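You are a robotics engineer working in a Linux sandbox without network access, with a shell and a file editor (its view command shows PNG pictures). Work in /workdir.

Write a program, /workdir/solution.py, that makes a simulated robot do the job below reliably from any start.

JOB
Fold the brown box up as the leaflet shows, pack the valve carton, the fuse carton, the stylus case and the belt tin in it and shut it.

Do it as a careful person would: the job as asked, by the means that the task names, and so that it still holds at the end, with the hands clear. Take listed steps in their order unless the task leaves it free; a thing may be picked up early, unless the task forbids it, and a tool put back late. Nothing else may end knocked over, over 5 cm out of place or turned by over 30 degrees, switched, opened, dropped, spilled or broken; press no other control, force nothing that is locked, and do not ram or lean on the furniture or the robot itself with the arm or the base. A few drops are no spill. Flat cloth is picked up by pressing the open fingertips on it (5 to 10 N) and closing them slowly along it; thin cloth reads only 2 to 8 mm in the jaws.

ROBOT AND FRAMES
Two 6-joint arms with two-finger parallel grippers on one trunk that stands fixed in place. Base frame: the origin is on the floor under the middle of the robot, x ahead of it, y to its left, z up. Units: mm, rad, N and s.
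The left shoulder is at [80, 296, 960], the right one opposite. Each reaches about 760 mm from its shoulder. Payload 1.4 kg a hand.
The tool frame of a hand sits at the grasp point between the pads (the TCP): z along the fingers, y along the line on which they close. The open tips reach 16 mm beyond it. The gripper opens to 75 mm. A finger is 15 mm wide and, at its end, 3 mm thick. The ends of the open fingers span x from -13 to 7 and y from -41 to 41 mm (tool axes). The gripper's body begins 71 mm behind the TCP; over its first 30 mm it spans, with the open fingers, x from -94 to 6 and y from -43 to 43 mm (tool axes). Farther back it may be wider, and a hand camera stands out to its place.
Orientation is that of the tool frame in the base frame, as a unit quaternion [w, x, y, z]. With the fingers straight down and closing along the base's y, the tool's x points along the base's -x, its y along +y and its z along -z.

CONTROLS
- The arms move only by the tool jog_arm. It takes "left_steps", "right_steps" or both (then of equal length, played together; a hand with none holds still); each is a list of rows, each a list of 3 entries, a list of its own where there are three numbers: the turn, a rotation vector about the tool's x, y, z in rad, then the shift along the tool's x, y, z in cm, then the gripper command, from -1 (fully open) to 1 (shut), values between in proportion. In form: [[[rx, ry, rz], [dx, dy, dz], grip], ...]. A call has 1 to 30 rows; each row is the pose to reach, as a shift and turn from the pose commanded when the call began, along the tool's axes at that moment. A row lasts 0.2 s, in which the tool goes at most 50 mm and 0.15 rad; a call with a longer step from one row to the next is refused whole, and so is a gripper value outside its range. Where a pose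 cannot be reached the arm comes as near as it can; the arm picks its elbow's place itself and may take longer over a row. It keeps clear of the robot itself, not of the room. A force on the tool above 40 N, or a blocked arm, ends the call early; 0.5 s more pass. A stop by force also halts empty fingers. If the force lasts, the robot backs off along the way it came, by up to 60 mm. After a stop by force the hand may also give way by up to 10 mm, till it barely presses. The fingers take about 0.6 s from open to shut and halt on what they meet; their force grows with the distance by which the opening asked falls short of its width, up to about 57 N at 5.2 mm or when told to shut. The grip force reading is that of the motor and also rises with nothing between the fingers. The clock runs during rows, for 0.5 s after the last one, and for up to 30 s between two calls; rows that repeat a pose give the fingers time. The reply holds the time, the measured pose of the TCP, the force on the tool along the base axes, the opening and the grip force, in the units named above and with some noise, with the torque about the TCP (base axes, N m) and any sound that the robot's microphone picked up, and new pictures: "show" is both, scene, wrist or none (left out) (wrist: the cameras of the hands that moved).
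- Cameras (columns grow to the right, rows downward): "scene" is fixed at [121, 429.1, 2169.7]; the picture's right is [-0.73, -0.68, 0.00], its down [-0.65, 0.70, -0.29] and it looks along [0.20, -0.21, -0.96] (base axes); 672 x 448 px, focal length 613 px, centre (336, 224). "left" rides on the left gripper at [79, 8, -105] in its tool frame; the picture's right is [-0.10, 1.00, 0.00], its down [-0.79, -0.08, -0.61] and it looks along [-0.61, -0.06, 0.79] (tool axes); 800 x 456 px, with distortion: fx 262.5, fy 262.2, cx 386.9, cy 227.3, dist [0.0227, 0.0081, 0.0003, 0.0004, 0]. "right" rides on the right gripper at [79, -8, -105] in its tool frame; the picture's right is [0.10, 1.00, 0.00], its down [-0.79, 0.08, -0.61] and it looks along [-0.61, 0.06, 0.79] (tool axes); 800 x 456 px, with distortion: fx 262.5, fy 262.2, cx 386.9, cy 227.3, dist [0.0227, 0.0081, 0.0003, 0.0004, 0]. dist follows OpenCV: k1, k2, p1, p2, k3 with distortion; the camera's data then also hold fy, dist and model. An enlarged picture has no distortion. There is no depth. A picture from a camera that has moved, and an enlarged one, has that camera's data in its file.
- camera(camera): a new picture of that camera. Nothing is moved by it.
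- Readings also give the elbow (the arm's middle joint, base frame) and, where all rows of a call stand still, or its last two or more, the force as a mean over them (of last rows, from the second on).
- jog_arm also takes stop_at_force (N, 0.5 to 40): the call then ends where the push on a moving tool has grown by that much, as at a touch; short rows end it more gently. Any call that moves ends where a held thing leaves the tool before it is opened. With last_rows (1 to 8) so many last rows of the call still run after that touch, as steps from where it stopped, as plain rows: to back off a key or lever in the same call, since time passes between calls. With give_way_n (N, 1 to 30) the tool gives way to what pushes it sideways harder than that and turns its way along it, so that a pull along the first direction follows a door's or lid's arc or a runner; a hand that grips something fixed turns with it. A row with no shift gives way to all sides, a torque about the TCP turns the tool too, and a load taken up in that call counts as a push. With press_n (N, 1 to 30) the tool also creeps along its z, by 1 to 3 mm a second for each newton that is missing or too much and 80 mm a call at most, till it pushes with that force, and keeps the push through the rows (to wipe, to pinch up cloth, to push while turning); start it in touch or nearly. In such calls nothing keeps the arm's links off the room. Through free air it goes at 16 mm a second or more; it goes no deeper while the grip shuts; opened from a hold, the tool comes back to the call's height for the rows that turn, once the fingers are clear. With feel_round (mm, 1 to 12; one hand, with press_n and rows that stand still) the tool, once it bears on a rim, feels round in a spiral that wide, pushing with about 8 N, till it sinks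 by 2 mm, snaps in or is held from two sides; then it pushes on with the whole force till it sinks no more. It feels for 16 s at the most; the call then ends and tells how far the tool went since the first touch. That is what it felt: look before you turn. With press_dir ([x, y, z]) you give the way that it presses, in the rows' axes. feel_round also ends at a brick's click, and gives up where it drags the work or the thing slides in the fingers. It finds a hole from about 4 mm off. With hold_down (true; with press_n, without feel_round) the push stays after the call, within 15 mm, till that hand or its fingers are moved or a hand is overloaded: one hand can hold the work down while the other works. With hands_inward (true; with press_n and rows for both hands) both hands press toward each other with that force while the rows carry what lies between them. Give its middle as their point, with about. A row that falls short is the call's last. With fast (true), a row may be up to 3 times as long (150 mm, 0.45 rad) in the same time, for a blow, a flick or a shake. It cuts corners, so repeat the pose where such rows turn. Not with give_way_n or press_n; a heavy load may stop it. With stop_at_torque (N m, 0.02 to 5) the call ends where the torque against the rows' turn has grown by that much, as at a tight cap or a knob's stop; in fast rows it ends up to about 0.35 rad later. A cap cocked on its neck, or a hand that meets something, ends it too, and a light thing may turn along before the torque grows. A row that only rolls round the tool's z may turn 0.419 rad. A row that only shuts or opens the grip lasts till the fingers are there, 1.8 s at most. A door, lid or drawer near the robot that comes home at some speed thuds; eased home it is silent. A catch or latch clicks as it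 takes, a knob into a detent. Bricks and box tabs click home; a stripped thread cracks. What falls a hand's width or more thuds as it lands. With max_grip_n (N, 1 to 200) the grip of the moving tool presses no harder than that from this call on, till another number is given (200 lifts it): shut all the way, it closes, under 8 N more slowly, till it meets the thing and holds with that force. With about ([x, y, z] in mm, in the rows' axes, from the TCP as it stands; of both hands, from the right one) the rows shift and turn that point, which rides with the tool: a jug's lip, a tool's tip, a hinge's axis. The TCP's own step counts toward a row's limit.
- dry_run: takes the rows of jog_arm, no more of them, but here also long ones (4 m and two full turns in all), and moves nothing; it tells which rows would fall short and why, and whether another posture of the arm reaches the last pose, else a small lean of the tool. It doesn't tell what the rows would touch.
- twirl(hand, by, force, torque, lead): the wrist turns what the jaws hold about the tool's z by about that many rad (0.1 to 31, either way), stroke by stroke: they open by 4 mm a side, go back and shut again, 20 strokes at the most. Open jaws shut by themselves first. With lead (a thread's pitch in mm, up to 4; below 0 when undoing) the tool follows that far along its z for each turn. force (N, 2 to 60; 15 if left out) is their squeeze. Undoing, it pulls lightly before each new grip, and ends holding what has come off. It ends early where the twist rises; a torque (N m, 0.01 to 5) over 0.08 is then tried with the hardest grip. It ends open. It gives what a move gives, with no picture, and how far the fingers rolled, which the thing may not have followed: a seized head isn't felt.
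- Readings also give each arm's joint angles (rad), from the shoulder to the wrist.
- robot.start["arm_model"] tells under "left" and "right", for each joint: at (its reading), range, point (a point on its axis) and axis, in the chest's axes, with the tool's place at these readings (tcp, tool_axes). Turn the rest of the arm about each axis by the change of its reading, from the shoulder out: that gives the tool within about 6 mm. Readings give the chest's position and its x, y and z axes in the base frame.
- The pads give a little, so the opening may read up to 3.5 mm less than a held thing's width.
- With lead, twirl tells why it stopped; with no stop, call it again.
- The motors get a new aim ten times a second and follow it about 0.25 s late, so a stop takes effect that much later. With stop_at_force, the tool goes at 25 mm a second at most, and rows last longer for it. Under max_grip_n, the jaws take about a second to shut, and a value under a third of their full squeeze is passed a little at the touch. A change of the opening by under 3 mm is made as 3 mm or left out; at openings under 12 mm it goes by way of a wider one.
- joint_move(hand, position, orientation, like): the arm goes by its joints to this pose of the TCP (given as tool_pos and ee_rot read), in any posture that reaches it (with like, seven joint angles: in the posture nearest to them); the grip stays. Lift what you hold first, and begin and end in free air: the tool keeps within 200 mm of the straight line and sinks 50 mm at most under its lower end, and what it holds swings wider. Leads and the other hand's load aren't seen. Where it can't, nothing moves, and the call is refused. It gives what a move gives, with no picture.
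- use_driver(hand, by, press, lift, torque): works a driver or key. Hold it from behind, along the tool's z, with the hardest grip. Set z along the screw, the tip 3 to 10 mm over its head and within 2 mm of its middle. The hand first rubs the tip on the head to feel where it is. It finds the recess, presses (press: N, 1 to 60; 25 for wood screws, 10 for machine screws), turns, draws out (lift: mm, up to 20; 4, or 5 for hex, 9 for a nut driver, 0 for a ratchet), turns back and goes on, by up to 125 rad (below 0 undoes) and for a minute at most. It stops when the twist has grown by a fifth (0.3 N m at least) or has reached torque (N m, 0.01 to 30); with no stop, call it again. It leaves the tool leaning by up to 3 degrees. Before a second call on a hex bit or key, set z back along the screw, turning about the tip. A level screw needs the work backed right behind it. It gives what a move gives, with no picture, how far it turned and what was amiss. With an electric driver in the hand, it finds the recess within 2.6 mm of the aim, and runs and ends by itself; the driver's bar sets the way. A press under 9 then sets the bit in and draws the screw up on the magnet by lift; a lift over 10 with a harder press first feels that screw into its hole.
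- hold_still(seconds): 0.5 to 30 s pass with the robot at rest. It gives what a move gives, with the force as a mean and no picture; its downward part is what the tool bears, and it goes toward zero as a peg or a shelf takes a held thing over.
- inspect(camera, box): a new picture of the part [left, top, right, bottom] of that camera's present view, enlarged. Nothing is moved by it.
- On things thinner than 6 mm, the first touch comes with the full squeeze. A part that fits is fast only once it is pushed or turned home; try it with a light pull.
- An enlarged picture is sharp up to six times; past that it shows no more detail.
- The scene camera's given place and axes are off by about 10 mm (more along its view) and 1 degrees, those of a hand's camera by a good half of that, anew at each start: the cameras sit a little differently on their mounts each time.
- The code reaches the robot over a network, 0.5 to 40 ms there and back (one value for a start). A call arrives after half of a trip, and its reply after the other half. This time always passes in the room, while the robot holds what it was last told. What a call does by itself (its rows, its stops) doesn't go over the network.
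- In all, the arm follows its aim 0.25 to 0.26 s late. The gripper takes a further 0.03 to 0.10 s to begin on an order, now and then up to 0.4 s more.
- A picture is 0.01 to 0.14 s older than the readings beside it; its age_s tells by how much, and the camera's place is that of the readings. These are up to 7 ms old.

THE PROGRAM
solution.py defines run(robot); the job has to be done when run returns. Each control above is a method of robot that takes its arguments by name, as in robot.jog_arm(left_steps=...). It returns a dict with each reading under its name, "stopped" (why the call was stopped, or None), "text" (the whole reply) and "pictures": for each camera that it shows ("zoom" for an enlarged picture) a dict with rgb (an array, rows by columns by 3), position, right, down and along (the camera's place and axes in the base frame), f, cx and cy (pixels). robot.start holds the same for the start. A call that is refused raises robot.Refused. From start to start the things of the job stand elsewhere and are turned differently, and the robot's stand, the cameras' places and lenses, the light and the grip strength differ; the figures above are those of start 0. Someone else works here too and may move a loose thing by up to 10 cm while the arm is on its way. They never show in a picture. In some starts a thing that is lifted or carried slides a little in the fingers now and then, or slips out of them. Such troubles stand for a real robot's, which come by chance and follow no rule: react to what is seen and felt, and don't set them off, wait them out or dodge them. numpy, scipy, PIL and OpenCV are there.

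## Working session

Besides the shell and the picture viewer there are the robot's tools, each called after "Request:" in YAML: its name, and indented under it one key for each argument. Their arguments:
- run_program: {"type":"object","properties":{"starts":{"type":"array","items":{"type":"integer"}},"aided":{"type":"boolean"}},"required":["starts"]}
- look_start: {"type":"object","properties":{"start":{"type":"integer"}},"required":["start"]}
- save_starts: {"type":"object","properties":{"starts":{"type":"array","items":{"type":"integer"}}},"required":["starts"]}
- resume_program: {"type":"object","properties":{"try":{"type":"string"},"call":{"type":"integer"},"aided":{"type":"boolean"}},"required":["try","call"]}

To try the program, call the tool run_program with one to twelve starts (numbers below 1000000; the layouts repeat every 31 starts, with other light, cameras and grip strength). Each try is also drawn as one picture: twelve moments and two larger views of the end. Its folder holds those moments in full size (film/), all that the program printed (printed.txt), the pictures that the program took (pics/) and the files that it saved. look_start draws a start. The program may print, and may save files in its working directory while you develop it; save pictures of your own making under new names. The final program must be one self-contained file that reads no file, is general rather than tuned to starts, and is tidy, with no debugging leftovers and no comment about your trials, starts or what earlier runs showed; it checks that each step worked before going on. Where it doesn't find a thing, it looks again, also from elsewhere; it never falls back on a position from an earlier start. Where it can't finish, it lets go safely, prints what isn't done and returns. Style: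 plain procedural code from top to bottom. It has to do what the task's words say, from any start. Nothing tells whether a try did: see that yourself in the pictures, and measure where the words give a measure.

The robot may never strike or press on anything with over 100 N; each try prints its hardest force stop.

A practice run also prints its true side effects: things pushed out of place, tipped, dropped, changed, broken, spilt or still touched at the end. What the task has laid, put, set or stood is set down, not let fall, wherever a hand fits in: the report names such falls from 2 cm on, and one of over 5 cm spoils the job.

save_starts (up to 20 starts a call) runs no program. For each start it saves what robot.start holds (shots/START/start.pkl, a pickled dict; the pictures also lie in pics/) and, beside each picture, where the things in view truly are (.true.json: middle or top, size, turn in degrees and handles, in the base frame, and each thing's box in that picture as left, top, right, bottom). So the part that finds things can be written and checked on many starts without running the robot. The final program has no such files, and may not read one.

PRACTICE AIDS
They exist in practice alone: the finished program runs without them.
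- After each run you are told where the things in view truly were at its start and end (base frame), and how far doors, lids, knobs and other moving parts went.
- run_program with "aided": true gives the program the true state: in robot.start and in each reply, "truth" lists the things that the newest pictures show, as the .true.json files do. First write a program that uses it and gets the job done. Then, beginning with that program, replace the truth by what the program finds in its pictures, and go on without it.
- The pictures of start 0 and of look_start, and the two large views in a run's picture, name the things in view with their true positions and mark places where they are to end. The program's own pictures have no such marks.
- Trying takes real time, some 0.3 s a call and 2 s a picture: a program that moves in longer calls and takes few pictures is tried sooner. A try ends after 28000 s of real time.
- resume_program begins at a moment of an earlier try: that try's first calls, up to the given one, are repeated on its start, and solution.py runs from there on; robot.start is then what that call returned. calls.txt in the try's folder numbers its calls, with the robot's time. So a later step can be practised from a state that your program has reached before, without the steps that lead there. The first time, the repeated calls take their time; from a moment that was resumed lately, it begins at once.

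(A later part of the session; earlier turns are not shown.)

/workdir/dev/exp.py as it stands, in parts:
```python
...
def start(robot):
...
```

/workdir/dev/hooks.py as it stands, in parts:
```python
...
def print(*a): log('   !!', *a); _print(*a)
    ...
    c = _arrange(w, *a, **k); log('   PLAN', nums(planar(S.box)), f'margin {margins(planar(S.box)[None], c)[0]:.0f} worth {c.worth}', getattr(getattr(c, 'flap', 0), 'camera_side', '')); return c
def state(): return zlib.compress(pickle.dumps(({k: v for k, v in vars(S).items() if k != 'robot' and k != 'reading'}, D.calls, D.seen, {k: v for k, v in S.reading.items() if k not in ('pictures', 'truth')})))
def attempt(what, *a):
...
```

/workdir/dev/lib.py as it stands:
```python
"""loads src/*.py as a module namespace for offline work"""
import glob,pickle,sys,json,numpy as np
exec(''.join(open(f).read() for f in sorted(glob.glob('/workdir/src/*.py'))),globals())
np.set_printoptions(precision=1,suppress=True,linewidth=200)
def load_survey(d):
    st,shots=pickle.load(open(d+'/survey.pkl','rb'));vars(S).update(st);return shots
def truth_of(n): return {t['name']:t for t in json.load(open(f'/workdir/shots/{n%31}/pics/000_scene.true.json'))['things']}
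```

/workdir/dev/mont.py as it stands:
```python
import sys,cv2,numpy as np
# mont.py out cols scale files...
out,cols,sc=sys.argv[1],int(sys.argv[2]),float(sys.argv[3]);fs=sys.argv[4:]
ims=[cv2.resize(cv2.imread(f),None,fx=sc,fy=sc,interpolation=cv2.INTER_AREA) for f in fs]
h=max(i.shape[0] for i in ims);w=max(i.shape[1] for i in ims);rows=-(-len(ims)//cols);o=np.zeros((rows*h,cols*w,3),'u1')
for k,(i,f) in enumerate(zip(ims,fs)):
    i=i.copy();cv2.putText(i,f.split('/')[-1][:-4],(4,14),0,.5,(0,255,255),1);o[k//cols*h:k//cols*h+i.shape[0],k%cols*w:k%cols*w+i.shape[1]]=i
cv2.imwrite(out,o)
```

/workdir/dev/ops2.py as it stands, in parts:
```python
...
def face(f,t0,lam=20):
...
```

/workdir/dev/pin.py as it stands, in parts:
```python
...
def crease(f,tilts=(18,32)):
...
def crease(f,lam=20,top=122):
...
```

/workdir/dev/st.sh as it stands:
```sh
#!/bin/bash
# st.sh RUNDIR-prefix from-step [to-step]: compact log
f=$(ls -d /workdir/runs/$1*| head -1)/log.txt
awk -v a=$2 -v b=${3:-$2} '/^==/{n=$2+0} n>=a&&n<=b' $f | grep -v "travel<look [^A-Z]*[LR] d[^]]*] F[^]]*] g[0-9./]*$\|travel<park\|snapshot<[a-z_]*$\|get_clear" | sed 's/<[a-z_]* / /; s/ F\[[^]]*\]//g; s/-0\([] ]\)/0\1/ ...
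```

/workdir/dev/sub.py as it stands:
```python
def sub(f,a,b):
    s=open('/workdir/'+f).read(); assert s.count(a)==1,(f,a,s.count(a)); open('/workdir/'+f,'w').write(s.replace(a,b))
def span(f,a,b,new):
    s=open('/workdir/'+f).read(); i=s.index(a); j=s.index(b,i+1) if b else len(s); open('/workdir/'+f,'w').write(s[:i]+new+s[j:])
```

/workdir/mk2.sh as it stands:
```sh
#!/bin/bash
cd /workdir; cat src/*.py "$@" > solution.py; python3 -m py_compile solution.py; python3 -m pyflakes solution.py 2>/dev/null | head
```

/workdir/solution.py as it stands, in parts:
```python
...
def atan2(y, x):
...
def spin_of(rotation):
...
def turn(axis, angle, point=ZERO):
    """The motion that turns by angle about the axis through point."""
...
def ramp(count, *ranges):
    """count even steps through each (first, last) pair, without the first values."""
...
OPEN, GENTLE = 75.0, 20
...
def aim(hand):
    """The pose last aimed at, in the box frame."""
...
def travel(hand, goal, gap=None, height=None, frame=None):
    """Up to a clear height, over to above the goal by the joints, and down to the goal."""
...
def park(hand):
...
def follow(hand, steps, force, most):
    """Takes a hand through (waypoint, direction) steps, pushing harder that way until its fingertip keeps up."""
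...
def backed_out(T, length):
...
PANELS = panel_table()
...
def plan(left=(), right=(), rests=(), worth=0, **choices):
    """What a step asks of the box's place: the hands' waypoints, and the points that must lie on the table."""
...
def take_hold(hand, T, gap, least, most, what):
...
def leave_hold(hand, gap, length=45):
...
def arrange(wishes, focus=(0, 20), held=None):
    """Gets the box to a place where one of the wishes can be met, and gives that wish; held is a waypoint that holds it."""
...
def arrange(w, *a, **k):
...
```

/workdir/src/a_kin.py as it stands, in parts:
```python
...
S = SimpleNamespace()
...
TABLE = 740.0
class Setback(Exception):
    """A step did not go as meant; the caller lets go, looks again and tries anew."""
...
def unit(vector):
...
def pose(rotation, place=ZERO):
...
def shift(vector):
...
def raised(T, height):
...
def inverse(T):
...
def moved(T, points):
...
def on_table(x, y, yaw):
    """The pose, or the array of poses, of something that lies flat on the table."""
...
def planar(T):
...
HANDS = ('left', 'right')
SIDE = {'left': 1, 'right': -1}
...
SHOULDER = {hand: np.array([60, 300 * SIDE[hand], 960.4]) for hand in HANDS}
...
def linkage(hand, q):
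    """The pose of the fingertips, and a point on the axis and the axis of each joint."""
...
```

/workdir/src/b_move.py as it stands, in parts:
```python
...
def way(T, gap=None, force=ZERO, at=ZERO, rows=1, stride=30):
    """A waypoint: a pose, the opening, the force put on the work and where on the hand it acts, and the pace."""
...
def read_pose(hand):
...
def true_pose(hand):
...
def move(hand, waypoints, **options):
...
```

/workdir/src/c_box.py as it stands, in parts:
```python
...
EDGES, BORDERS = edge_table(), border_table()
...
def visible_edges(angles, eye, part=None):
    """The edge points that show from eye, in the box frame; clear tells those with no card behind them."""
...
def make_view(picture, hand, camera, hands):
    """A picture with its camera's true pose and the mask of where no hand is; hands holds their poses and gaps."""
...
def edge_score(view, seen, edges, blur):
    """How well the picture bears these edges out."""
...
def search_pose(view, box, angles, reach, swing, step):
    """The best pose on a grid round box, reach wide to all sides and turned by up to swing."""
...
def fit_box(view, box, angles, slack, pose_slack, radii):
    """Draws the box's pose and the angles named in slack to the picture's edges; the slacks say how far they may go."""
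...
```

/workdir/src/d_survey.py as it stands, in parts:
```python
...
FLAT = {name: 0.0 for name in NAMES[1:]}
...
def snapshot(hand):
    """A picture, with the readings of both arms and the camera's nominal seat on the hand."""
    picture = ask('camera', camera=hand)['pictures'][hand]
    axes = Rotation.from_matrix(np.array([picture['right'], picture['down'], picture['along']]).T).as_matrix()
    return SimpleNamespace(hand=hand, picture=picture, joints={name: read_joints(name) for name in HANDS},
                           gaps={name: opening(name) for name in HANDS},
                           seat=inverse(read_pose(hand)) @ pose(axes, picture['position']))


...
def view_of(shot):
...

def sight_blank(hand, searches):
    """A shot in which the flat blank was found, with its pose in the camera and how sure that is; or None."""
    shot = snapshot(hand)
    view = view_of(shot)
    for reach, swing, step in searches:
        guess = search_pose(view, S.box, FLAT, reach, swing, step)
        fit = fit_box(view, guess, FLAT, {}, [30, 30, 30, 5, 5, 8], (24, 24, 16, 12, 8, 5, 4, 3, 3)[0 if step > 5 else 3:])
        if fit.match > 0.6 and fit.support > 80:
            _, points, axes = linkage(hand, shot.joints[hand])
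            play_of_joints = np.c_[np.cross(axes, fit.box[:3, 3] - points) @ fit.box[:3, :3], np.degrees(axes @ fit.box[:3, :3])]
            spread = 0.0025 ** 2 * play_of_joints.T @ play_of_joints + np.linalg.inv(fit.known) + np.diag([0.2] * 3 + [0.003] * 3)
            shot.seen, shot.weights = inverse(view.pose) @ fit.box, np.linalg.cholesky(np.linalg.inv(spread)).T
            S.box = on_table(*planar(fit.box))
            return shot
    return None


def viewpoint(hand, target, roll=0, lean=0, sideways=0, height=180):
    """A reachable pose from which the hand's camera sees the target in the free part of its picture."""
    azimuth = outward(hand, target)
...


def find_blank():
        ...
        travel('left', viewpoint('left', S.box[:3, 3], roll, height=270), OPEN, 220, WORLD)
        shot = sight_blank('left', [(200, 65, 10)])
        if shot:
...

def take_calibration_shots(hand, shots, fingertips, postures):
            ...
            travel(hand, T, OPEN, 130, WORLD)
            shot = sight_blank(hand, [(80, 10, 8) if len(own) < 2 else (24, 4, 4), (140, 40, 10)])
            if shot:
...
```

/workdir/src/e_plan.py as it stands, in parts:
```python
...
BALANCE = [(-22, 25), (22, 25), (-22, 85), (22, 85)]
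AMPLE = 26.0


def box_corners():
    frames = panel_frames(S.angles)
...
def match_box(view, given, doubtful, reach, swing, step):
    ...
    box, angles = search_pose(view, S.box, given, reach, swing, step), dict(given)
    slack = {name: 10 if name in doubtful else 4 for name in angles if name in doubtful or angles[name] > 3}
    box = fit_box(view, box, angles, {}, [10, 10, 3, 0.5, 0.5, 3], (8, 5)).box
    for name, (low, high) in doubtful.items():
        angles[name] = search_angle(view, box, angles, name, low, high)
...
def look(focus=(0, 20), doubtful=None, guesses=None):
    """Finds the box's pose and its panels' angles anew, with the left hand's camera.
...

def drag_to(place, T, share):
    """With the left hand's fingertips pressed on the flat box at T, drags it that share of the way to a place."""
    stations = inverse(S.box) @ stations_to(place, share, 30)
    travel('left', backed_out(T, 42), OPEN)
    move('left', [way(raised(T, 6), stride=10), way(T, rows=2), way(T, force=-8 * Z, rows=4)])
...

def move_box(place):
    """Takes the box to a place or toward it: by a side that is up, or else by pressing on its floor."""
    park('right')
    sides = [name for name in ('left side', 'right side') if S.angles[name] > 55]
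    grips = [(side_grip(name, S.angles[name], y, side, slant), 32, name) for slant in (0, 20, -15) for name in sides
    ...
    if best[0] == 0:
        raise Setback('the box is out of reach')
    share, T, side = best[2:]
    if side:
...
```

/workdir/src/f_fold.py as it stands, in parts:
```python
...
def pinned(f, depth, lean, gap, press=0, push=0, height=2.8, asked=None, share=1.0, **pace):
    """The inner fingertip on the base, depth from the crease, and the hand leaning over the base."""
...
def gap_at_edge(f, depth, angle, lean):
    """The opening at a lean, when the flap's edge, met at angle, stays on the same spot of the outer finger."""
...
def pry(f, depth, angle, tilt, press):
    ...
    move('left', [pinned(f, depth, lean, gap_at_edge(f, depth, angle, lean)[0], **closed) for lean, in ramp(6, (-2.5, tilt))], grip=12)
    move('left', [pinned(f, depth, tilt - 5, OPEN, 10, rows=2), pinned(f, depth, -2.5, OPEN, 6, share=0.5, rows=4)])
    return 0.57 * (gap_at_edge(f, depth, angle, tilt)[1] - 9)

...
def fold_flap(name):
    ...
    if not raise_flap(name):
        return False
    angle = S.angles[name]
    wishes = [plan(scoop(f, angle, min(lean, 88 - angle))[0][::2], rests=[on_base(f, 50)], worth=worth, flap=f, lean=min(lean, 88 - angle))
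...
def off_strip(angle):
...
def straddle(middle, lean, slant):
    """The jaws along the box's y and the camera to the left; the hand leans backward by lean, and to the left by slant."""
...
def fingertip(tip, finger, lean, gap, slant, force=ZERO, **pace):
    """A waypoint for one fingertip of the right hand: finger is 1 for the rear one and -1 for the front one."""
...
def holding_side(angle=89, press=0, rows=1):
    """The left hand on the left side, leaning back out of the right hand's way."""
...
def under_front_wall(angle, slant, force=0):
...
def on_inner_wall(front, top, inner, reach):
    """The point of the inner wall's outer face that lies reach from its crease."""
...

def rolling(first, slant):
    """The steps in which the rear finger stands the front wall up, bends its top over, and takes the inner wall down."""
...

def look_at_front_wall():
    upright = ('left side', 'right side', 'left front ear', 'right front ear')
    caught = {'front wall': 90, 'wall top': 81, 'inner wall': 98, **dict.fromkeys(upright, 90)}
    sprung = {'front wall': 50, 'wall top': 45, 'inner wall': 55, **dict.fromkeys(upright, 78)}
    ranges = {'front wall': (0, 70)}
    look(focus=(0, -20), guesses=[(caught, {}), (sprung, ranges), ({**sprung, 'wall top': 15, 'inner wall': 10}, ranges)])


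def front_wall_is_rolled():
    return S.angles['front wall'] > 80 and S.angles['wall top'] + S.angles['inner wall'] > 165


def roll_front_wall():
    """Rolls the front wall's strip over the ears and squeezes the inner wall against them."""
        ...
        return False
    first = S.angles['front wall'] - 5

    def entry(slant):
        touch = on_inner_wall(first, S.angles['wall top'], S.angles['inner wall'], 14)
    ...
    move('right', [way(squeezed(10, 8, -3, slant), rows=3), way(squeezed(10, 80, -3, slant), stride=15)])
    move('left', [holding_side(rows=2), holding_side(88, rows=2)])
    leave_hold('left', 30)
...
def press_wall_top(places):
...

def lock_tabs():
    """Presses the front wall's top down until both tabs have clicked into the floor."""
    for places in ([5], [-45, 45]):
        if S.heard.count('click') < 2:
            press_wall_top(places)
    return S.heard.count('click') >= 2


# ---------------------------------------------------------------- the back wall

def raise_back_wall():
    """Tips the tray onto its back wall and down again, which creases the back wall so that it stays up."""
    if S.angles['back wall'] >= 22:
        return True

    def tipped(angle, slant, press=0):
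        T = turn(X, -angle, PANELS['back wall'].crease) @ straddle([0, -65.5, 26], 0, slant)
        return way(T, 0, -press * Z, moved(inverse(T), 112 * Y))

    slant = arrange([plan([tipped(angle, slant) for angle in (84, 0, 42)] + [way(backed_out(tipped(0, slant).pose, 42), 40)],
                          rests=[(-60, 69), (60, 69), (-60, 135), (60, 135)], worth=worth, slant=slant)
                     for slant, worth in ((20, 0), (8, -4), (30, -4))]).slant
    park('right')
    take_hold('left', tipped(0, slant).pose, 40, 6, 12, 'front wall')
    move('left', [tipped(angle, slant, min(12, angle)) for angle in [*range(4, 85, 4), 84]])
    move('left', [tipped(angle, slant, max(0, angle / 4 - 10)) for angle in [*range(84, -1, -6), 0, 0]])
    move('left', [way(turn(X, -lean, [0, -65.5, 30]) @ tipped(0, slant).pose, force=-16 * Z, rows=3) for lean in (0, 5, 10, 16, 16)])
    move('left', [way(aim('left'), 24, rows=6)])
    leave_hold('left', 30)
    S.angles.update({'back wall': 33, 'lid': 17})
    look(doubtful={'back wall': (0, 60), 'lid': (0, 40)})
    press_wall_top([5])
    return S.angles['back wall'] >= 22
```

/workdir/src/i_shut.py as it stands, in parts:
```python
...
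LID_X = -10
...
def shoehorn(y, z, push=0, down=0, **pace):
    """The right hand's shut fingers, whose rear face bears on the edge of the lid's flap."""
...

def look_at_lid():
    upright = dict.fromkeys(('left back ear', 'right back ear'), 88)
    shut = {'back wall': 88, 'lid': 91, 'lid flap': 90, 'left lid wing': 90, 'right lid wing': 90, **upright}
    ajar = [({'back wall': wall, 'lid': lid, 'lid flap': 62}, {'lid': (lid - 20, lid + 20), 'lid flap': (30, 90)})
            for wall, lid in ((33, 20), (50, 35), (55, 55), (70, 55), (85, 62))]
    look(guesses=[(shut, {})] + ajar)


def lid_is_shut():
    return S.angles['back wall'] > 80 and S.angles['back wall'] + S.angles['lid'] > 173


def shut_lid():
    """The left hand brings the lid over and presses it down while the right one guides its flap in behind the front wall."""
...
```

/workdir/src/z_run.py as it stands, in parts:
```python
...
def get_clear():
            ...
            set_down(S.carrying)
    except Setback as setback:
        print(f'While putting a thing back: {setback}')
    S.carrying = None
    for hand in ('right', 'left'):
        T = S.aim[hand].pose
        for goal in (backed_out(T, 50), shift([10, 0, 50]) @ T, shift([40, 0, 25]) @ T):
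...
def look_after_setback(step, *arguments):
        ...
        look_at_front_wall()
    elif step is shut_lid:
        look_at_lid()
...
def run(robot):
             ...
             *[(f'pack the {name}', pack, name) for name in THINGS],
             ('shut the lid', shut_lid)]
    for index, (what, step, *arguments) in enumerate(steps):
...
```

```bash
cd /workdir && dev/st.sh 081_start0 0 | grep -v "^#" | head; cat > /tmp/t.py <<'EOF'
exec(open('/workdir/dev/lib.py').read())
S.errors={h:np.zeros(15) for h in HANDS}
P={'left':[(-80, -10, 0, 230), (80, -10, 0, 230), (95, 0, -25, 130),(20, -35, 0, 130), (-95, 0, 25, 130), (0, 22, 0, 130),(-30, -15, -35, 120), (30, -15, 35, 120)],
'right':[(0, 0, 0, 250), (-75, -20, 0, 220), (75, -20, 0, 220),(90, -45, 0, 120), (0, -10, 0, 130), (-30, -25, 30, 130),(40, -25, -30, 130)]}
for n in range(31):
    b=truth_of(n)['brown box'];S.box=on_table(*b['centre'][:2],b['yaw']);S.farthest=moved(S.box,EDGES.point)[:,0].max();s=f"{n} {np.round(planar(S.box))}"
    for hand in HANDS:
        s+=' '
        for p in P[hand]:
            k=next((k for k in range(4) if viewpoint(hand,moved(S.box,[0,10+40*SIDE[hand],0])+45*k*unit((SHOULDER[hand]-S.box[:3,3])*[1,1,0]),*p) is not None),'-');s+=str(k)
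    print(s)
EOF
python3 /tmp/t.py
```

```text
== 0 find the box and measure the arms
   !! While trying to find the box and measure the arms: the right camera saw the flat box too seldom
   !! While trying to find the box and measure the arms: the right camera saw the flat box too seldom
   !! While trying to find the box and measure the arms: the right camera saw the flat box too seldom
   !! While trying to find the box and measure the arms: the right camera saw the flat box too seldom
   CAL 13 cost 57 [-0.1, -0.0, 0.4, 3.4, 0.1, -0.2, 15.9, -0.1, -0.3, -1.1, 1.3, 12.6, -0.0, -0.5, -0.0] [-0.1, -0.4, -0.1, -2.3, 
0 [520. 294.  29.] 00000000 0000000
1 [474. 260. -11.] 00000000 0000000
2 [432. 160.   8.] 00000000 0000000
3 [390. 222. -18.] 00000000 0000000
4 [544. 254.  30.] 00000000 0000000
5 [442.   9.  -7.] 00000000 0000000
6 [475. 269. -13.] 00000000 0000000
7 [497. 162.   1.] 00000000 0000000
8 [425. 156. -23.] 00000000 0000000
9 [482. 141.  -2.] 00000000 0000000
10 [431. 222. -14.] 00000000 0000000
11 [476.  35. -13.] 00000000 0000000
12 [450. 280.  -3.] 00000000 0000000
13 [435. 200.  39.] 00000000 0000000
14 [387. 265. -10.] 00000000 0000000
15 [505.  92.  29.] 00000000 0000000
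16 [440. 136.  15.] 00000000 0000000
17 [508. 149.  14.] 00000000 0000000
18 [387. 125.  -5.] 00000000 0000000
19 [379. 262.  21.] 00000000 0000000
20 [463. 122. -25.] 00000000 0000000
21 [483. 174.  13.] 00000000 0000000
22 [507. 144. -23.] 00000000 0000000
23 [438. 115.  24.] 00000000 0000000
24 [513.  82.  11.] 00000000 0000000
25 [397. 125.   6.] 00000000 0000000
26 [357. 230.  -8.] 00000000 0000000
27 [494. 203. -13.] 00000000 0000000
28 [432. 262. -38.] 00000000 0000000
29 [519. 194.  20.] 00000000 0000000
30 [415. 112. -19.] 00000000 0000000
```

```bash
cd /workdir && ls runs/081_start0/pics | grep right.png | head -20 | tr '\n' ' '; grep -n "^#" runs/081_start0/log.txt | sed -n 1,48p | awk '{print $1,$2,$3}' | cut -d: -f2 | tr '\n' ';' | cut -c1-1500
```

```text
000_right.png 032_right.png 035_right.png 039_right.png 041_right.png 044_right.png 046_right.png 049_right.png 088_right.png 090_right.png 094_right.png 096_right.png 099_right.png 101_right.png 104_right.png 139_right.png 141_right.png 145_right.png 147_right.png 149_right.png #1 anchor<survey brown[520;#2 anchor<survey ;#3 travel<find_blank L;#4 snapshot<sight_blank ;#5 travel<take_calibration_shots L;#6 snapshot<sight_blank ;#7 travel<take_calibration_shots L;#8 travel<take_calibration_shots L;#9 snapshot<sight_blank ;#10 travel<take_calibration_shots L;#11 snapshot<sight_blank ;#12 travel<take_calibration_shots L;#13 snapshot<sight_blank ;#14 travel<take_calibration_shots L;#15 snapshot<sight_blank ;#16 travel<take_calibration_shots L;#17 snapshot<sight_blank ;#18 travel<take_calibration_shots L;#19 snapshot<sight_blank ;#20 travel<take_calibration_shots L;#21 snapshot<sight_blank ;#22 travel<park L;#23 travel<take_calibration_shots R;#24 snapshot<sight_blank ;#25 travel<take_calibration_shots R;#26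 snapshot<sight_blank ;#27 travel<take_calibration_shots R;#28 travel<take_calibration_shots R;#29 snapshot<sight_blank ;#30 travel<take_calibration_shots R;#31 snapshot<sight_blank ;#32 travel<take_calibration_shots R;#33 snapshot<sight_blank ;#34 travel<take_calibration_shots R;#35 snapshot<sight_blank ;#36 travel<take_calibration_shots R;#37 snapshot<sight_blank ;#38 get_clear R;#39 get_clear R;#40 travel<park R;#41 get_clear L;#42 get_clear L;#43 travel<park L;#44 anchor<survey ;#45 anchor<survey ;#46 travel<find_blank L;#47 snapshot<sight_blank ;#48 travel<take_calibration_shots L;
```

```bash
cd /workdir && ls runs/081_start0/pics | head -30 | tr '\n' ' '; cd runs/081_start0/pics; python3 /workdir/dev/mont.py /workdir/pics/m.png 3 0.55 032_right.png 035_right.png 039_right.png 041_right.png 044_right.png 046_right.png 049_right.png
```

```text
000_left.json 000_left.png 000_right.json 000_right.png 000_scene.json 000_scene.png 004_left.json 004_left.png 007_left.json 007_left.png 011_left.json 011_left.png 014_left.json 014_left.png 017_left.json 017_left.png 020_left.json 020_left.png 023_left.json 023_left.png 025_left.json 025_left.png 028_left.json 028_left.png 032_right.json 032_right.png 035_right.json 035_right.png 039_right.json 039_right.png 
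```

View /workdir/pics/m.png

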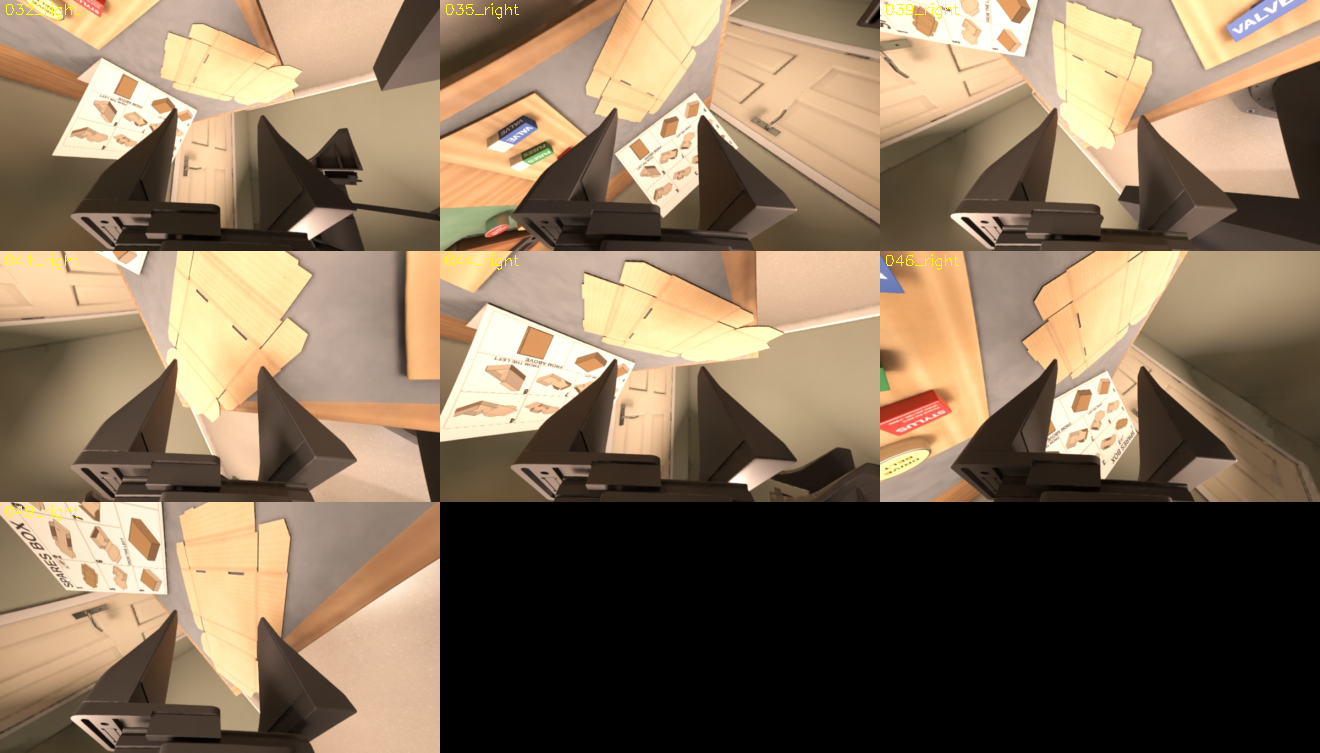

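```bash
cd /workdir && cat runs/081_start0/pics/032_right.json | head -c 600; cat > /tmp/t.py <<'EOF'
exec(open('/workdir/dev/lib.py').read())
import time,os
S.errors={h:np.zeros(15) for h in HANDS}
s=pickle.load(open('/workdir/shots/0/start.pkl','rb'));S.reading=s;p0=s['pictures']['right']
seat=inverse(read_pose('right'))@pose(np.array([p0['right'],p0['down'],p0['along']]).T,p0['position'])
def search_tilt(view, box):
    edges = visible_edges(FLAT, moved(inverse(box), view.pose[:3, 3]))
    edges = SimpleNamespace(**{key: value[::3] for key, value in vars(edges).items()})
    tilts = np.tile(np.eye(4), (13 * 13 * 7, 1, 1))
    tilts[:, :3, :3] = Rotation.from_rotvec(np.mgrid[-9:9.1:1.5, -9:9.1:1.5, -7.5:7.6:2.5].reshape(3, -1).T, degrees=True).as_matrix()
    seen = tilts @ inverse(view.pose) @ box
    return view.pose @ seen[edge_score(view, seen, edges, 5).argmax()]
for run,n in (('081_start0',0),('081_start14',14),('080_start0',0),('080_start12',12)):
  b=truth_of(n)['brown box'];box=on_table(*b['centre'][:2],b['yaw'])@shift([0,1.9,0])
  for f in sorted(glob.glob(f'/workdir/runs/{run}/pics/*_right.png'))[1:8]:
    p=json.load(open(f[:-3]+'json'));p['rgb']=cv2.imread(f)[...,::-1]
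    cam=pose(Rotation.from_matrix(np.array([p['right'],p['down'],p['along']]).T).as_matrix(),p['position'])
    view=make_view(p,'right',cam,{'right':(cam@inverse(seat),75)});out=run+' '+os.path.basename(f)[:3]
    for g in (lambda:search_pose(view,box,FLAT,80,10,8),lambda:search_pose(view,box,FLAT,140,40,10),lambda:search_tilt(view,box)):
        t=time.time();fit=fit_box(view,g(),FLAT,{},[30,30,30,5,5,8],(24,24,16,12,8,5,4,3,3));out+=f'   {fit.match:.2f}/{fit.support} {time.time()-t:.1f}s'
    print(out)
EOF
python3 /tmp/t.py
```

```text
{"position": [285.5, -46.0, 1050.3], "right": [-0.8156, 0.5765, -0.0497], "down": [0.1629, 0.3113, 0.9363], "along": [0.5553, 0.7555, -0.3477], "f": 262.5, "cx": 386.9, "cy": 227.3, "fy": 262.2, "dist": [0.0227, 0.0081, 0.0003, 0.0004, 0], "model": "radial", "age_s": 0.117}081_start0 032   0.51/143 0.3s   0.50/142 0.8s   0.50/141 0.2s
081_start0 035   0.76/132 0.2s   0.82/143 0.9s   0.82/143 0.2s
081_start0 039   0.42/110 0.2s   0.41/109 0.9s   0.40/104 0.2s
081_start0 041   0.27/55 0.2s   0.30/60 0.9s   0.30/61 0.2s
081_start0 044   0.47/128 0.2s   0.46/127 0.9s   0.47/130 0.1s
081_start0 046   0.55/95 0.2s   0.60/105 0.9s   0.59/103 0.1s
081_start0 049   0.70/133 0.2s   0.68/130 0.9s   0.64/123 0.1s
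081_start14 031   0.80/224 0.2s   0.78/218 0.9s   0.77/217 0.2s
081_start14 034   0.88/149 0.2s   0.88/149 0.9s   0.87/148 0.1s
081_start14 037   0.75/182 0.2s   0.72/174 0.9s   0.73/178 0.1s
081_start14 039   0.71/162 0.2s   0.73/168 0.9s   0.74/168 0.1s
081_start14 042   0.67/145 0.2s   0.71/152 0.9s   0.73/157 0.1s
081_start14 045   0.62/136 0.2s   0.66/144 0.9s   0.62/135 0.1s
081_start14 048   0.80/197 0.2s   0.79/194 0.9s   0.79/196 0.1s
080_start0 031   0.55/154 0.2s   0.55/155 0.9s   0.55/156 0.2s
080_start0 034   0.89/154 0.2s   0.86/150 0.9s   0.86/150 0.2s
080_start0 038   0.62/172 0.2s   0.62/171 0.9s   0.63/174 0.2s
080_start0 041   0.30/61 0.3s   0.30/61 0.9s   0.31/63 0.2s
080_start0 044   0.45/120 0.2s   0.43/116 0.9s   0.44/119 0.1s
080_start0 046   0.62/106 0.2s   0.60/103 0.9s   0.60/103 0.1s
080_start0 049   0.67/125 0.2s   0.68/127 0.9s   0.67/125 0.1s
080_start12 031   0.89/243 0.2s   0.90/244 0.9s   0.90/245 0.2s
080_start12 034   0.90/205 0.2s   0.89/205 0.9s   0.89/204 0.2s
080_start12 037   0.87/225 0.2s   0.87/226 0.9s   0.85/222 0.2s
080_start12 039   0.80/169 0.3s   0.83/173 1.0s   0.84/177 0.2s
080_start12 042   0.85/214 0.3s   0.83/209 0.9s   0.85/213 0.1s
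080_start12 045   0.87/197 0.3s   0.85/194 0.9s   0.85/193 0.1s
080_start12 048   0.89/184 0.2s   0.87/181 0.9s   0.87/180 0.1s
```

```bash
cd /workdir && cat > /tmp/e1.py <<'EOF'
exec(open('/workdir/dev/sub.py').read())
span('src/d_survey.py',"def sight_blank(","def viewpoint(",'''def sight_blank(hand, searches, least):
    """A shot in which the flat blank matches by least or more, with its pose in the camera and how sure that is."""
    shot, fits = snapshot(hand), []
    view = view_of(shot)
    for reach, swing, step in searches:
        guess = search_pose(view, S.box, FLAT, reach, swing, step)
        fits.append(fit_box(view, guess, FLAT, {}, [30, 30, 30, 5, 5, 8], (24, 24, 16, 12, 8, 5, 4, 3, 3)[0 if step > 5 else 3:]))
        if fits[-1].match > 0.6 and fits[-1].support > 80:
            break
    fit = max(fits, key=lambda fit: fit.match * fit.support)
    if fit.match < least or fit.support < 80:
        return None
    _, points, axes = linkage(hand, shot.joints[hand])
    play_of_joints = np.c_[np.cross(axes, fit.box[:3, 3] - points) @ fit.box[:3, :3], np.degrees(axes @ fit.box[:3, :3])]
    spread = 0.0025 ** 2 * play_of_joints.T @ play_of_joints + np.linalg.inv(fit.known) + np.diag([0.2] * 3 + [0.003] * 3)
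    shot.seen, shot.weights = inverse(view.pose) @ fit.box, np.linalg.cholesky(np.linalg.inv(spread)).T
    S.box = on_table(*planar(fit.box))
    return shot


''')
sub('src/d_survey.py',"sight_blank('left', [(200, 65, 10)])","sight_blank('left', [(200, 65, 10)], 0.6)")
sub('src/d_survey.py',"(140, 40, 10)])","(140, 40, 10)], 0.6 if len(shots) < 4 else 0.45)")

# rigid model of the locked tray
sub('src/e_plan.py',"AMPLE = 26.0\n","""AMPLE = 26.0
LOCKED = {'front wall': 89.5, 'wall top': 80, 'inner wall': 99, 'left side': 88.6, 'right side': 88.6, 'left front ear': 89.6,
          'right front ear': 89.6}
""")
sub('src/e_plan.py',"""    slack = {name: 10 if name in doubtful else 4 for name in angles if name in doubtful or angles[name] > 3}
""","""    slack = {name: 10 if name in doubtful else 4 for name in angles
             if name in doubtful or (angles[name] > 3 and angles[name] != LOCKED.get(name))}
""")
span('src/f_fold.py',"def look_at_front_wall():","def roll_front_wall():",'''def look_at_front_wall():
    sprung = {**dict.fromkeys(LOCKED, 80), 'front wall': 50, 'wall top': 50, 'inner wall': 55}
    ranges = {'front wall': (0, 70)}
    look(focus=(0, -20), guesses=[(LOCKED, {}), (sprung, ranges), ({**sprung, 'wall top': 15, 'inner wall': 10}, ranges)])


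def front_wall_is_rolled():
    return S.angles['inner wall'] == LOCKED['inner wall']


''')

# the box stays where it is if no hand can take it
sub('src/e_plan.py','''    """Takes the box to a place or toward it: by a side that is up, or else by pressing on its floor."""''','''    """Takes the box to a place or toward it, by a side that is up or by pressing on its floor; tells if it could."""''')
sub('src/e_plan.py',"""        raise Setback('the box is out of reach')
""","""        return False
""")
sub('src/e_plan.py',"""        drag_to(place, T, share)

""","""        drag_to(place, T, share)
    return True

""")
sub('src/e_plan.py',"""        else:
            move_box(place)
            look(focus=focus)
""","""        elif move_box(place):
            look(focus=focus)
        else:
            break
""")

f='src/i_shut.py'
span(f,"def look_at_lid():","def shut_lid():",'''def look_at_lid():
    shut = {'back wall': 88, 'lid': 94, 'lid flap': 88, 'left lid wing': 90, 'right lid wing': 90, 'left back ear': 89,
            'right back ear': 89}
    ajar = [({'back wall': wall, 'lid': lid, 'lid flap': 62}, {'lid': (lid - 20, lid + 15), 'lid flap': (30, 90)})
            for wall, lid in ((33, 20), (48, 35), (52, 52))]
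    look(guesses=[(shut, {})] + ajar)


def lid_is_shut():
    return S.angles['back wall'] > 75 and S.angles['back wall'] + S.angles['lid'] > 165


''')
open('/workdir/'+f,'a').write('''


def press_home():
    """Presses the front wall's tabs and the lid's front home once more, and feels whether the lid lies level."""
    press_wall_top([LID_X])
    touch = shoehorn(-40, 48).pose
    move('right', [way(raised(touch, 25)), way(raised(touch, 8), rows=2), shoehorn(-40, 48, down=2, rows=4), way(touch, force=-2 * Z, rows=2)])
    height = true_pose('right')[2, 3] - TABLE
    move('right', [way(raised(touch, 40))])
    return height < 56
''')
sub('src/z_run.py',"('shut the lid', shut_lid)]","('shut the lid', shut_lid),\n             ('press the lid and the tabs home', press_home)]")
sub('src/z_run.py',"elif step is shut_lid:","elif step in (shut_lid, press_home):")
EOF
python3 /tmp/e1.py; dev/st.sh 081_start26 10 | grep -v "^#.*\(travel\|anchor\)" | cut -c1-200; grep -n "STOP" runs/081_start26/log.txt | cut -c1-220;  dev/st.sh 081_start7 10 | grep -v "^#.*\(travel\|anchor\)" | cut -c1-200
```

```text
== 10 raise the back wall
#413 take_hold L d[0 0 -2] g31 
#414 set_jaws L d[-1 0 -2] g2.2/54 brown[298 178 743 -8 1]
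#415 slide_to L d[3 -1 1] g2.2/54 brown[382 131 743 10 0]
#416 set_jaws L d[1 0 0] g30 
#417 leave_hold L d[1 0 1] g30 
   fit match 0.91 support 80 doubt 0.4 {}
   LOOK [386 132 11] err [4 -1 1] LF97/90 IW102/96 WT74/83
   PLAN [386 132 11] margin 26 worth 0 
#421 take_hold L d[1 -1 -1] g40 
#422 set_jaws L d[2 -1 -1] g8.6/54
#423 raise_back_wall L d[-4 1 37] g11.9/53 brown[368 205 848 10 78] IW100 WT81 RB80 BW24 LID54
#424 raise_back_wall L d[0 -3 5] g8.6/54 brown[385 131 748 11 4] WT74 IW106 LB82 RB82 BW29 LID21
#425 raise_back_wall L d[0 -1 0] g8.6/54 brown[383 131 742 10 0] STOP stopped in row 4 (left hand): the force on the tool passed i
   !! While trying to raise the back wall: a move ended early: stopped in row 4 (left hand): the force on the tool passed its limi
   fit match 0.89 support 77 doubt 0.3 {'BW': (28, 1.6), 'LID': (21, 1.7)}
   LOOK [386 132 11] err [4 -1 1] LF97/90 LB78/82 IW102/106
523:#425 raise_back_wall L d[-0 -1 -0] F[1 -1 -1] g8.6/54 brown[383 131 742 10 0] STOP stopped in row 4 (left hand): the force on the tool passed its limit at 40 N (th
== 10 raise the back wall
#376 take_hold L d[-3 0 -2] g31 
#377 set_jaws L d[-3 0 -2] g2.3/50 brown[349 179 742 3 0]
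#378 slide_to L d[-1 0 -1] g2.3/50 brown[394 110 742 4 0]
#379 set_jaws L d[0 0 0] g30 
#380 leave_hold L d[-1 0 0] g30 
   fit match 0.71 support 70 doubt 0.5 {}
   LOOK [394 112 4] err [0 0 0] LF99/90
   PLAN [394 112 4] margin 26 worth 0 
#384 take_hold L d[1 -1 0] g39 
#385 set_jaws L d[2 -2 0] g8.7/50
#386 raise_back_wall L d[0 2 12] g9.1/50 brown[390 177 825 5 85] WT74 IW107 BW66 LB88 RB88
#387 raise_back_wall L d[-2 -1 3] g8.7/50 brown[393 112 744 4 2] LB83 RB83 BW32
#388 raise_back_wall L d[-3 -1 -3] g13.7/50 brown[391 111 741 3 0] WT81 IW99
#389 raise_back_wall L d[-3 3 -2] g24 brown[391 118 741 4 0]
#390 set_jaws L d[-3 3 -2] g30 
#391 leave_hold L d[-1 1 0] g30 
   fit match 0.89 support 89 doubt 0.4 {'BW': (29, 2.0), 'LID': (20, 2.3)}
   LOOK [393 121 4] err [2 1 0] LF98/90 IW95/99
   PLAN [393 121 4] margin 26 worth 0 
#396 press_wall_top R d[-4 3 -4] g0.0/38 WT84 IW95 BW29
#397 press_wall_top R d[-5 0 -1] g0.0/39
```

```bash
cd /workdir && grep -h "passed its limit" runs/08[01]*/printed.txt | cut -c1-420; grep -B4 -h "passed its limit at" runs/081_start3/log.txt | cut -c1-150 | head -8; grep "^#42[2-5]" runs/081_start26/log.txt | cut -c1-100; grep -h "raise_back_wall L" runs/081_start{0,7,9,21,3}/log.txt | cut -c1-150
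```

```text
While trying to raise the back wall: a move ended early: stopped in row 4 (left hand): the force on the tool passed its limit at 40 N (the readings are from after the stop); the commanded pose is now the measured one
While trying to fold the left side up: a move ended early: stopped in row 2 (left hand): the force on the tool passed its limit at 40 N (the readings are from after the stop); the commanded pose is now the measured one
#57 travel<raise_flap L d[-2 -2 -1] F[-0 -1 2] g74.9/0
#58 land<raise_flap L d[-4 -0 -1] F[2 -1 17] g74.9/0
#59 pry<raise_flap L d[-4 -2 -1] F[-4 0 16] g62.4/11 brown[407 223 741 -17 0]
#60 pry<raise_flap L d[-5 -1 -1] F[-2 -2 10] g43.7/0 brown[418 221 741 -17 0] LS60
#61 pry<raise_flap L d[-1 -1 28] F[-2 -0 1] g72.9/0 brown[422 220 741 -17 0] LS32 STOP stopped in row 2 (left hand): the force on the tool passed its 
   !! While trying to fold the left side up: a move ended early: stopped in row 2 (left hand): the force on the tool passed its limit at 40 N (the rea
#422 set_jaws<clamp L d[2 -1 -1] F[-2 1 1] g8.6/54
#423 raise_back_wall L d[-4 1 37] F[-3 2 36] g11.9/53 brown[368 205 848 10 78] IW100 WT81 RB80 BW24 
#424 raise_back_wall L d[-0 -3 5] F[-1 1 3] g8.6/54 brown[385 131 748 11 4] WT74 IW106 LB82 RB82 BW2
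#425 raise_back_wall L d[-0 -1 -0] F[1 -1 -1] g8.6/54 brown[383 131 742 10 0] STOP stopped in row 4 
#542 take_hold<raise_back_wall L d[1 1 -3] F[-1 1 1] g40.5/0
#544 raise_back_wall L d[5 9 32] F[-5 4 29] g10.3/56 brown[454 244 849 9 81] LB81 RB80 BW26
#545 raise_back_wall L d[-1 -1 -2] F[-1 2 0] g8.6/57 brown[467 168 742 9 1] IW104 WT77 LB82 RB82 BW30
#546 raise_back_wall L d[-3 5 -7] F[-1 -6 17] g12.2/58 brown[464 172 741 9 0] IW100 WT81
#547 raise_back_wall L d[0 3 -1] F[4 -3 -2] g24.1/0 brown[465 176 741 11 0]
#549 leave_hold<raise_back_wall L d[-2 3 -3] F[2 -2 -0] g30.0/0
#384 take_hold<raise_back_wall L d[1 -1 0] F[-1 2 0] g39.9/0
#386 raise_back_wall L d[0 2 12] F[1 -1 6] g9.1/50 brown[390 177 825 5 85] WT74 IW107 BW66 LB88 RB88
#387 raise_back_wall L d[-2 -1 3] F[-1 3 2] g8.7/50 brown[393 112 744 4 2] LB83 RB83 BW32
#388 raise_back_wall L d[-3 -1 -3] F[-0 -5 18] g13.7/50 brown[391 111 741 3 0] WT81 IW99
#389 raise_back_wall L d[-3 3 -2] F[-2 2 -1] g24.3/0 brown[391 118 741 4 0]
#391 leave_hold<raise_back_wall L d[-1 1 -0] F[3 -2 -1] g30.0/0
#443 take_hold<raise_back_wall L d[2 0 -1] F[-1 0 0] g39.6/0
#445 raise_back_wall L d[3 2 -4] F[-1 -6 8] g8.4/51 brown[396 204 810 -6 86] WT72 IW108 BW86 LID19 LB89
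#446 raise_back_wall L d[0 0 0] F[0 1 1] g8.4/51 brown[377 144 742 -9 0] LB83 RB83 BW33
#447 raise_back_wall L d[-1 5 -4] F[0 -6 16] g12.6/51 brown[377 149 741 -9 0] WT79 IW102
#448 raise_back_wall L d[-2 3 -1] F[1 -1 -0] g23.8/0 brown[378 152 741 -9 0]
#450 leave_hold<raise_back_wall L d[-1 4 -3] F[3 -1 -3] g29.8/0
#395 take_hold<raise_back_wall L d[2 -1 2] F[-2 1 1] g39.9/0
#397 raise_back_wall L d[-5 3 -3] F[-2 1 12] g8.6/58 brown[544 164 810 -3 85] WT76 IW104 BW85 LID19 LB89
#398 raise_back_wall L d[-2 -1 -0] F[-4 2 0] g8.6/57 brown[545 96 742 -4 0] LB83 RB83 BW33
#399 raise_back_wall L d[-3 1 -4] F[1 -5 14] g11.6/57 brown[543 96 742 -4 1] WT81 IW100 FW91
#400 raise_back_wall L d[-4 2 -3] F[9 -3 -3] g24.4/0 brown[544 105 741 -2 0]
#402 leave_hold<raise_back_wall L d[-4 3 -3] F[-6 2 -1] g30.4/0
#386 take_hold<raise_back_wall L d[-3 2 -3] F[-2 1 0] g40.2/0
#388 raise_back_wall L d[3 2 -1] F[2 2 8] g8.6/58 brown[364 264 810 8 85] IW110 WT70 BW86 LID21 LB89
#389 raise_back_wall L d[-2 -0 -0] F[-2 1 -0] g8.6/58 brown[361 199 744 4 1] LB82 RB82 BW32
#390 raise_back_wall L d[-5 11 -5] F[1 -6 17] g12.1/58 brown[356 209 741 4 0] IW101 WT80 BW30 HEARD click, click
#391 raise_back_wall L d[-1 2 2] F[-1 0 -3] g24.2/0 brown[356 206 741 4 0]
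#393 leave_hold<raise_back_wall L d[-2 0 -0] F[3 -1 -2] g30.4/0
```

```bash
cd /workdir && cat > /tmp/e1.py <<'EOF'
exec(open('/workdir/dev/sub.py').read())
f='src/f_fold.py'
span(f,"def rolling(first, slant):","def look_at_front_wall():",'''def taking_down(slant):
    """The steps in which the rear finger takes the inner wall down, with the front finger close before the wall."""
    return [(fingertip([5, -34, height], 1, -5, 37, slant), -Z) for height in (24, 18, 12, 6, 3)]


def rolling_flat(slant):
    """The way in, and the stages in which the rear finger stands the strip up and bends it over the ears.

    A stage is its steps, its first push and its hardest one.
    """
    def step(tip, lean, gap, push):
        return fingertip(tip, 1, lean, gap, slant), off_strip(push)

    first = S.angles['front wall'] - 5
    touch = on_inner_wall(first, S.angles['wall top'], S.angles['inner wall'], 14)
    entry = [fingertip(touch + off, 1, -50, 10, slant, stride=10) for off in ([0, -56, 25], [0, -48, -2], [0, -2, -2])]
    up = [step(on_inner_wall(front, bend, bend, 14), lean, gap, front + 2 * bend)
          for front, bend, lean, gap in ramp(6, (first, 90), (0, 5), (-50, -40), (10, 50))]
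    over = [step(on_inner_wall(90, top, 8, 14), lean, 50, 96 + 0.8 * top) for top, lean in ramp(9, (5, 104), (-40, -15))]
    across = [step(on_inner_wall(90, 90, inner, reach), -15, 50, push) for inner, reach, push in ((5, 21, 145), (10, 28, 150), (25, 28, 190))]
    across += [step(on_inner_wall(90, 95, 35, 28), lean, gap, 200) for lean, gap in ramp(2, (-15, -5), (50, 37))]
    return entry, [(up, 1, 8), (over, 6, 22), (across + taking_down(slant), 6, 16)]


def rolling_curled(slant):
    """The same for a strip that has been rolled and has sprung open: the front finger holds it up."""
    def step(front, back, height):
        lean, gap = atan2(front - height, back + 70.4), np.hypot(front - height, back + 70.4)
        return fingertip([5, back, height], 1, lean, gap, slant, 5 * Y), -Z

    first = S.angles['front wall']
    touch = under_front_wall(first, slant)
    entry = [way(shift(off) @ touch.pose, OPEN, stride=10) for off in ([0, -48, 20], [0, -45, -2], [0, -5, -2])]
    up = [(under_front_wall(angle, slant), off_strip(angle)) for angle, in ramp(6, (first, 90))]
    over = [step(*place) for place in ((36, -28, 74), (36, -37, 58), (33, -37, 49), (30, -36, 40), (25, -35, 31))]
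    return entry, [(up, 1, 8), (over + taking_down(slant), 0, 16)]


def squeezing(gap, height, lean, slant):
    """The jaws round the rolled wall, with the front finger on its face."""
    return straddle([5, gap / 2 - 70.4, height], lean, slant)


''')
span(f,"    first = S.angles['front wall'] - 5\n\n    def entry","    move('left', [holding_side(rows=2), holding_side(88, rows=2)])",'''    rolling = rolling_curled if S.angles['wall top'] + S.angles['inner wall'] > 60 else rolling_flat

    def waypoints(slant):
        entry, stages = rolling(slant)
        return (entry + [point for steps, _, _ in stages for point, _ in steps[::-4]]
                + [way(squeezing(10, 60, -3, slant), 25), way(squeezing(10, 5, 2.5, slant), 25)])

    slant = arrange([plan([holding_side(), way(backed_out(holding_side(78).pose, 42), 36)], waypoints(slant), [(-70, 0), (0, -69)],
                          worth, slant=slant) for slant, worth in ((10, 0), (20, -6), (28, -14))], (0, -20)).slant
    take_hold('left', holding_side(S.angles['left side'] + 2).pose, 36, 1, 5, 'left side')
    move('left', [holding_side(rows=3), holding_side(press=18, rows=4)])
    entry, stages = rolling(slant)
    travel('right', entry[0].pose, entry[0].gap)
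    move('right', entry[1:])
    for stage in stages:
        follow('right', *stage)
    S.heard = ''
    move('right', [way(squeezing(gap, 4, -3, slant), 0) for gap in (37, 30, 20, 10, 10)]
         + [way(squeezing(10, 5, 2.5, slant), force=-4 * Z, rows=rows) for rows in (4, 2)])
    move('right', [way(squeezing(10, 5, 2, slant), gap, rows=rows) for gap, rows in ((13, 7), (25, 2))]
         + [way(squeezing(10, 8, -3, slant), rows=3), way(squeezing(10, 80, -3, slant), stride=15)])
''')
span(f,"def lock_tabs():",None,'''def lock_tabs():
    """Presses the front wall's top down until both tabs have clicked into the floor."""
    if not roll_front_wall():
        return False
    for places in ([5], [-45, 45]):
        if S.heard.count('click') < 2:
            press_wall_top(places)
    if S.heard.count('click') < 2:
        look_at_front_wall()
        if front_wall_is_rolled():
            work_front_wall()
    return S.heard.count('click') >= 2


# ---------------------------------------------------------------- the back wall

def tipped(angle, slant, press=0, **pace):
    """The left hand on the front wall, when the tray is tipped back by angle and pressed down at its back crease."""
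    T = turn(X, -angle, PANELS['back wall'].crease) @ straddle([0, -65.5, 26], 0, slant)
    return way(T, 0, -press * Z, moved(inverse(T), 112 * Y), **pace)


def work_front_wall(tip=0):
    """Takes the front wall, tips the tray back by tip and down again, and leans the wall inward, which seats its tabs."""
    slant = arrange([plan([tipped(angle, slant) for angle in (tip, 0, tip / 2)] + [way(backed_out(tipped(0, slant).pose, 42), 40)],
                          rests=[(-60, 69), (60, 69), (-60, 135), (60, 135)], worth=worth, slant=slant)
                     for slant, worth in ((20, 0), (8, -4), (30, -4))]).slant
    park('right')
    upright = tipped(0, slant).pose
    take_hold('left', upright, 40, 6, 12, 'front wall')
    try:
        move('left', [tipped(angle, slant, min(12, angle)) for angle in [*range(0, tip, 4), tip, tip]])
    finally:
        reached = int(np.degrees(np.linalg.norm(spin_of(upright[:3, :3].T @ aim('left')[:3, :3]))))
        move('left', [tipped(angle, slant, max(0, angle / 4 - 10)) for angle in [*range(reached, 0, -6), 0]] + [way(upright, force=-4 * Z, rows=4)])
    move('left', [way(turn(X, -lean, [0, -65.5, 30]) @ upright, force=-16 * Z, rows=rows) for lean, rows in ((0, 5), (8, 5), (16, 5), (16, 2))])
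    move('left', [way(aim('left'), 24, rows=6)])
    leave_hold('left', 30)


def raise_back_wall():
    """Tips the tray onto its back wall and down again, which creases the back wall so that it stays up."""
    if S.angles['back wall'] < 22:
        work_front_wall(84)
        S.angles.update({'back wall': 33, 'lid': 17})
        look(doubtful={'back wall': (0, 60), 'lid': (0, 40)})
    press_wall_top([5])
    return S.angles['back wall'] >= 22


''')
sub(f,"""    move('left', [pinned(f, depth, tilt - 5, OPEN, 10, rows=2), pinned(f, depth, -2.5, OPEN, 6, share=0.5, rows=4)])
""","""    gap = gap_at_edge(f, depth, angle, tilt)[0]
    move('left', [pinned(f, depth, tilt, gap, 9, rows=2), pinned(f, depth, tilt - 8, OPEN, 7, rows=3),
                  pinned(f, depth, -2.5, OPEN, 6, share=0.5, rows=4)], grip=12)
""")
EOF
python3 /tmp/e1.py; grep -n "LOOK\|^#23[5-9]" runs/081_start9/log.txt | sed -n '/#23[5-9]/,+1p' | cut -c1-100; python3 dev/mkres.py 081_start9@5:239,081_start23@5:212 5 6 1; python3 -m pyflakes solution.py | head
```

```text
272:#235 set_jaws<let_go L d[-2 -0 0] F[0 0 -1] g30.0/0 LS81 LF81
273:#236 leave_hold<roll_front_wall L d[0 1 2] F[3 1 -3] g30.0/0
274:#237 travel<park R d[-1 0 1] F[1 -0 1] g74.8/0
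275:#238 travel<look L d[-0 -2 -1] F[-2 1 -1] g74.8/0
276:#239 snapshot<look
280:   LOOK [409 161 -16] err [5 -7 -0] LF78/81 RF78/82 IW59/56 WT45/54
resume 081_start9 call 239
resume 081_start23 call 212
python3.13: No module named pyflakes
```

```bash
cd /workdir && cat > /tmp/e1.py <<'EOF'
exec(open('/workdir/dev/sub.py').read())
f='src/f_fold.py'
sub(f,"""    finally:
        reached = int(np.degrees(np.linalg.norm(spin_of(upright[:3, :3].T @ aim('left')[:3, :3]))))
        move('left', [tipped(angle, slant, max(0, angle / 4 - 10)) for angle in [*range(reached, 0, -6), 0]] + [way(upright, force=-4 * Z, rows=4)])
""","""    except Setback as setback:
        print(f'While tipping the tray: {setback}')
        tip = int(np.degrees(np.linalg.norm(spin_of(upright[:3, :3].T @ aim('left')[:3, :3]))))
    move('left', [tipped(angle, slant, max(0, angle / 4 - 10)) for angle in [*range(tip, 0, -6), 0]] + [way(upright, force=-4 * Z, rows=4)])
""")
EOF
python3 /tmp/e1.py; python3 dev/mkres.py 081_start9@5:239,081_start23@5:212 5 6 1
```

```text
resume 081_start9 call 239
resume 081_start23 call 212
```

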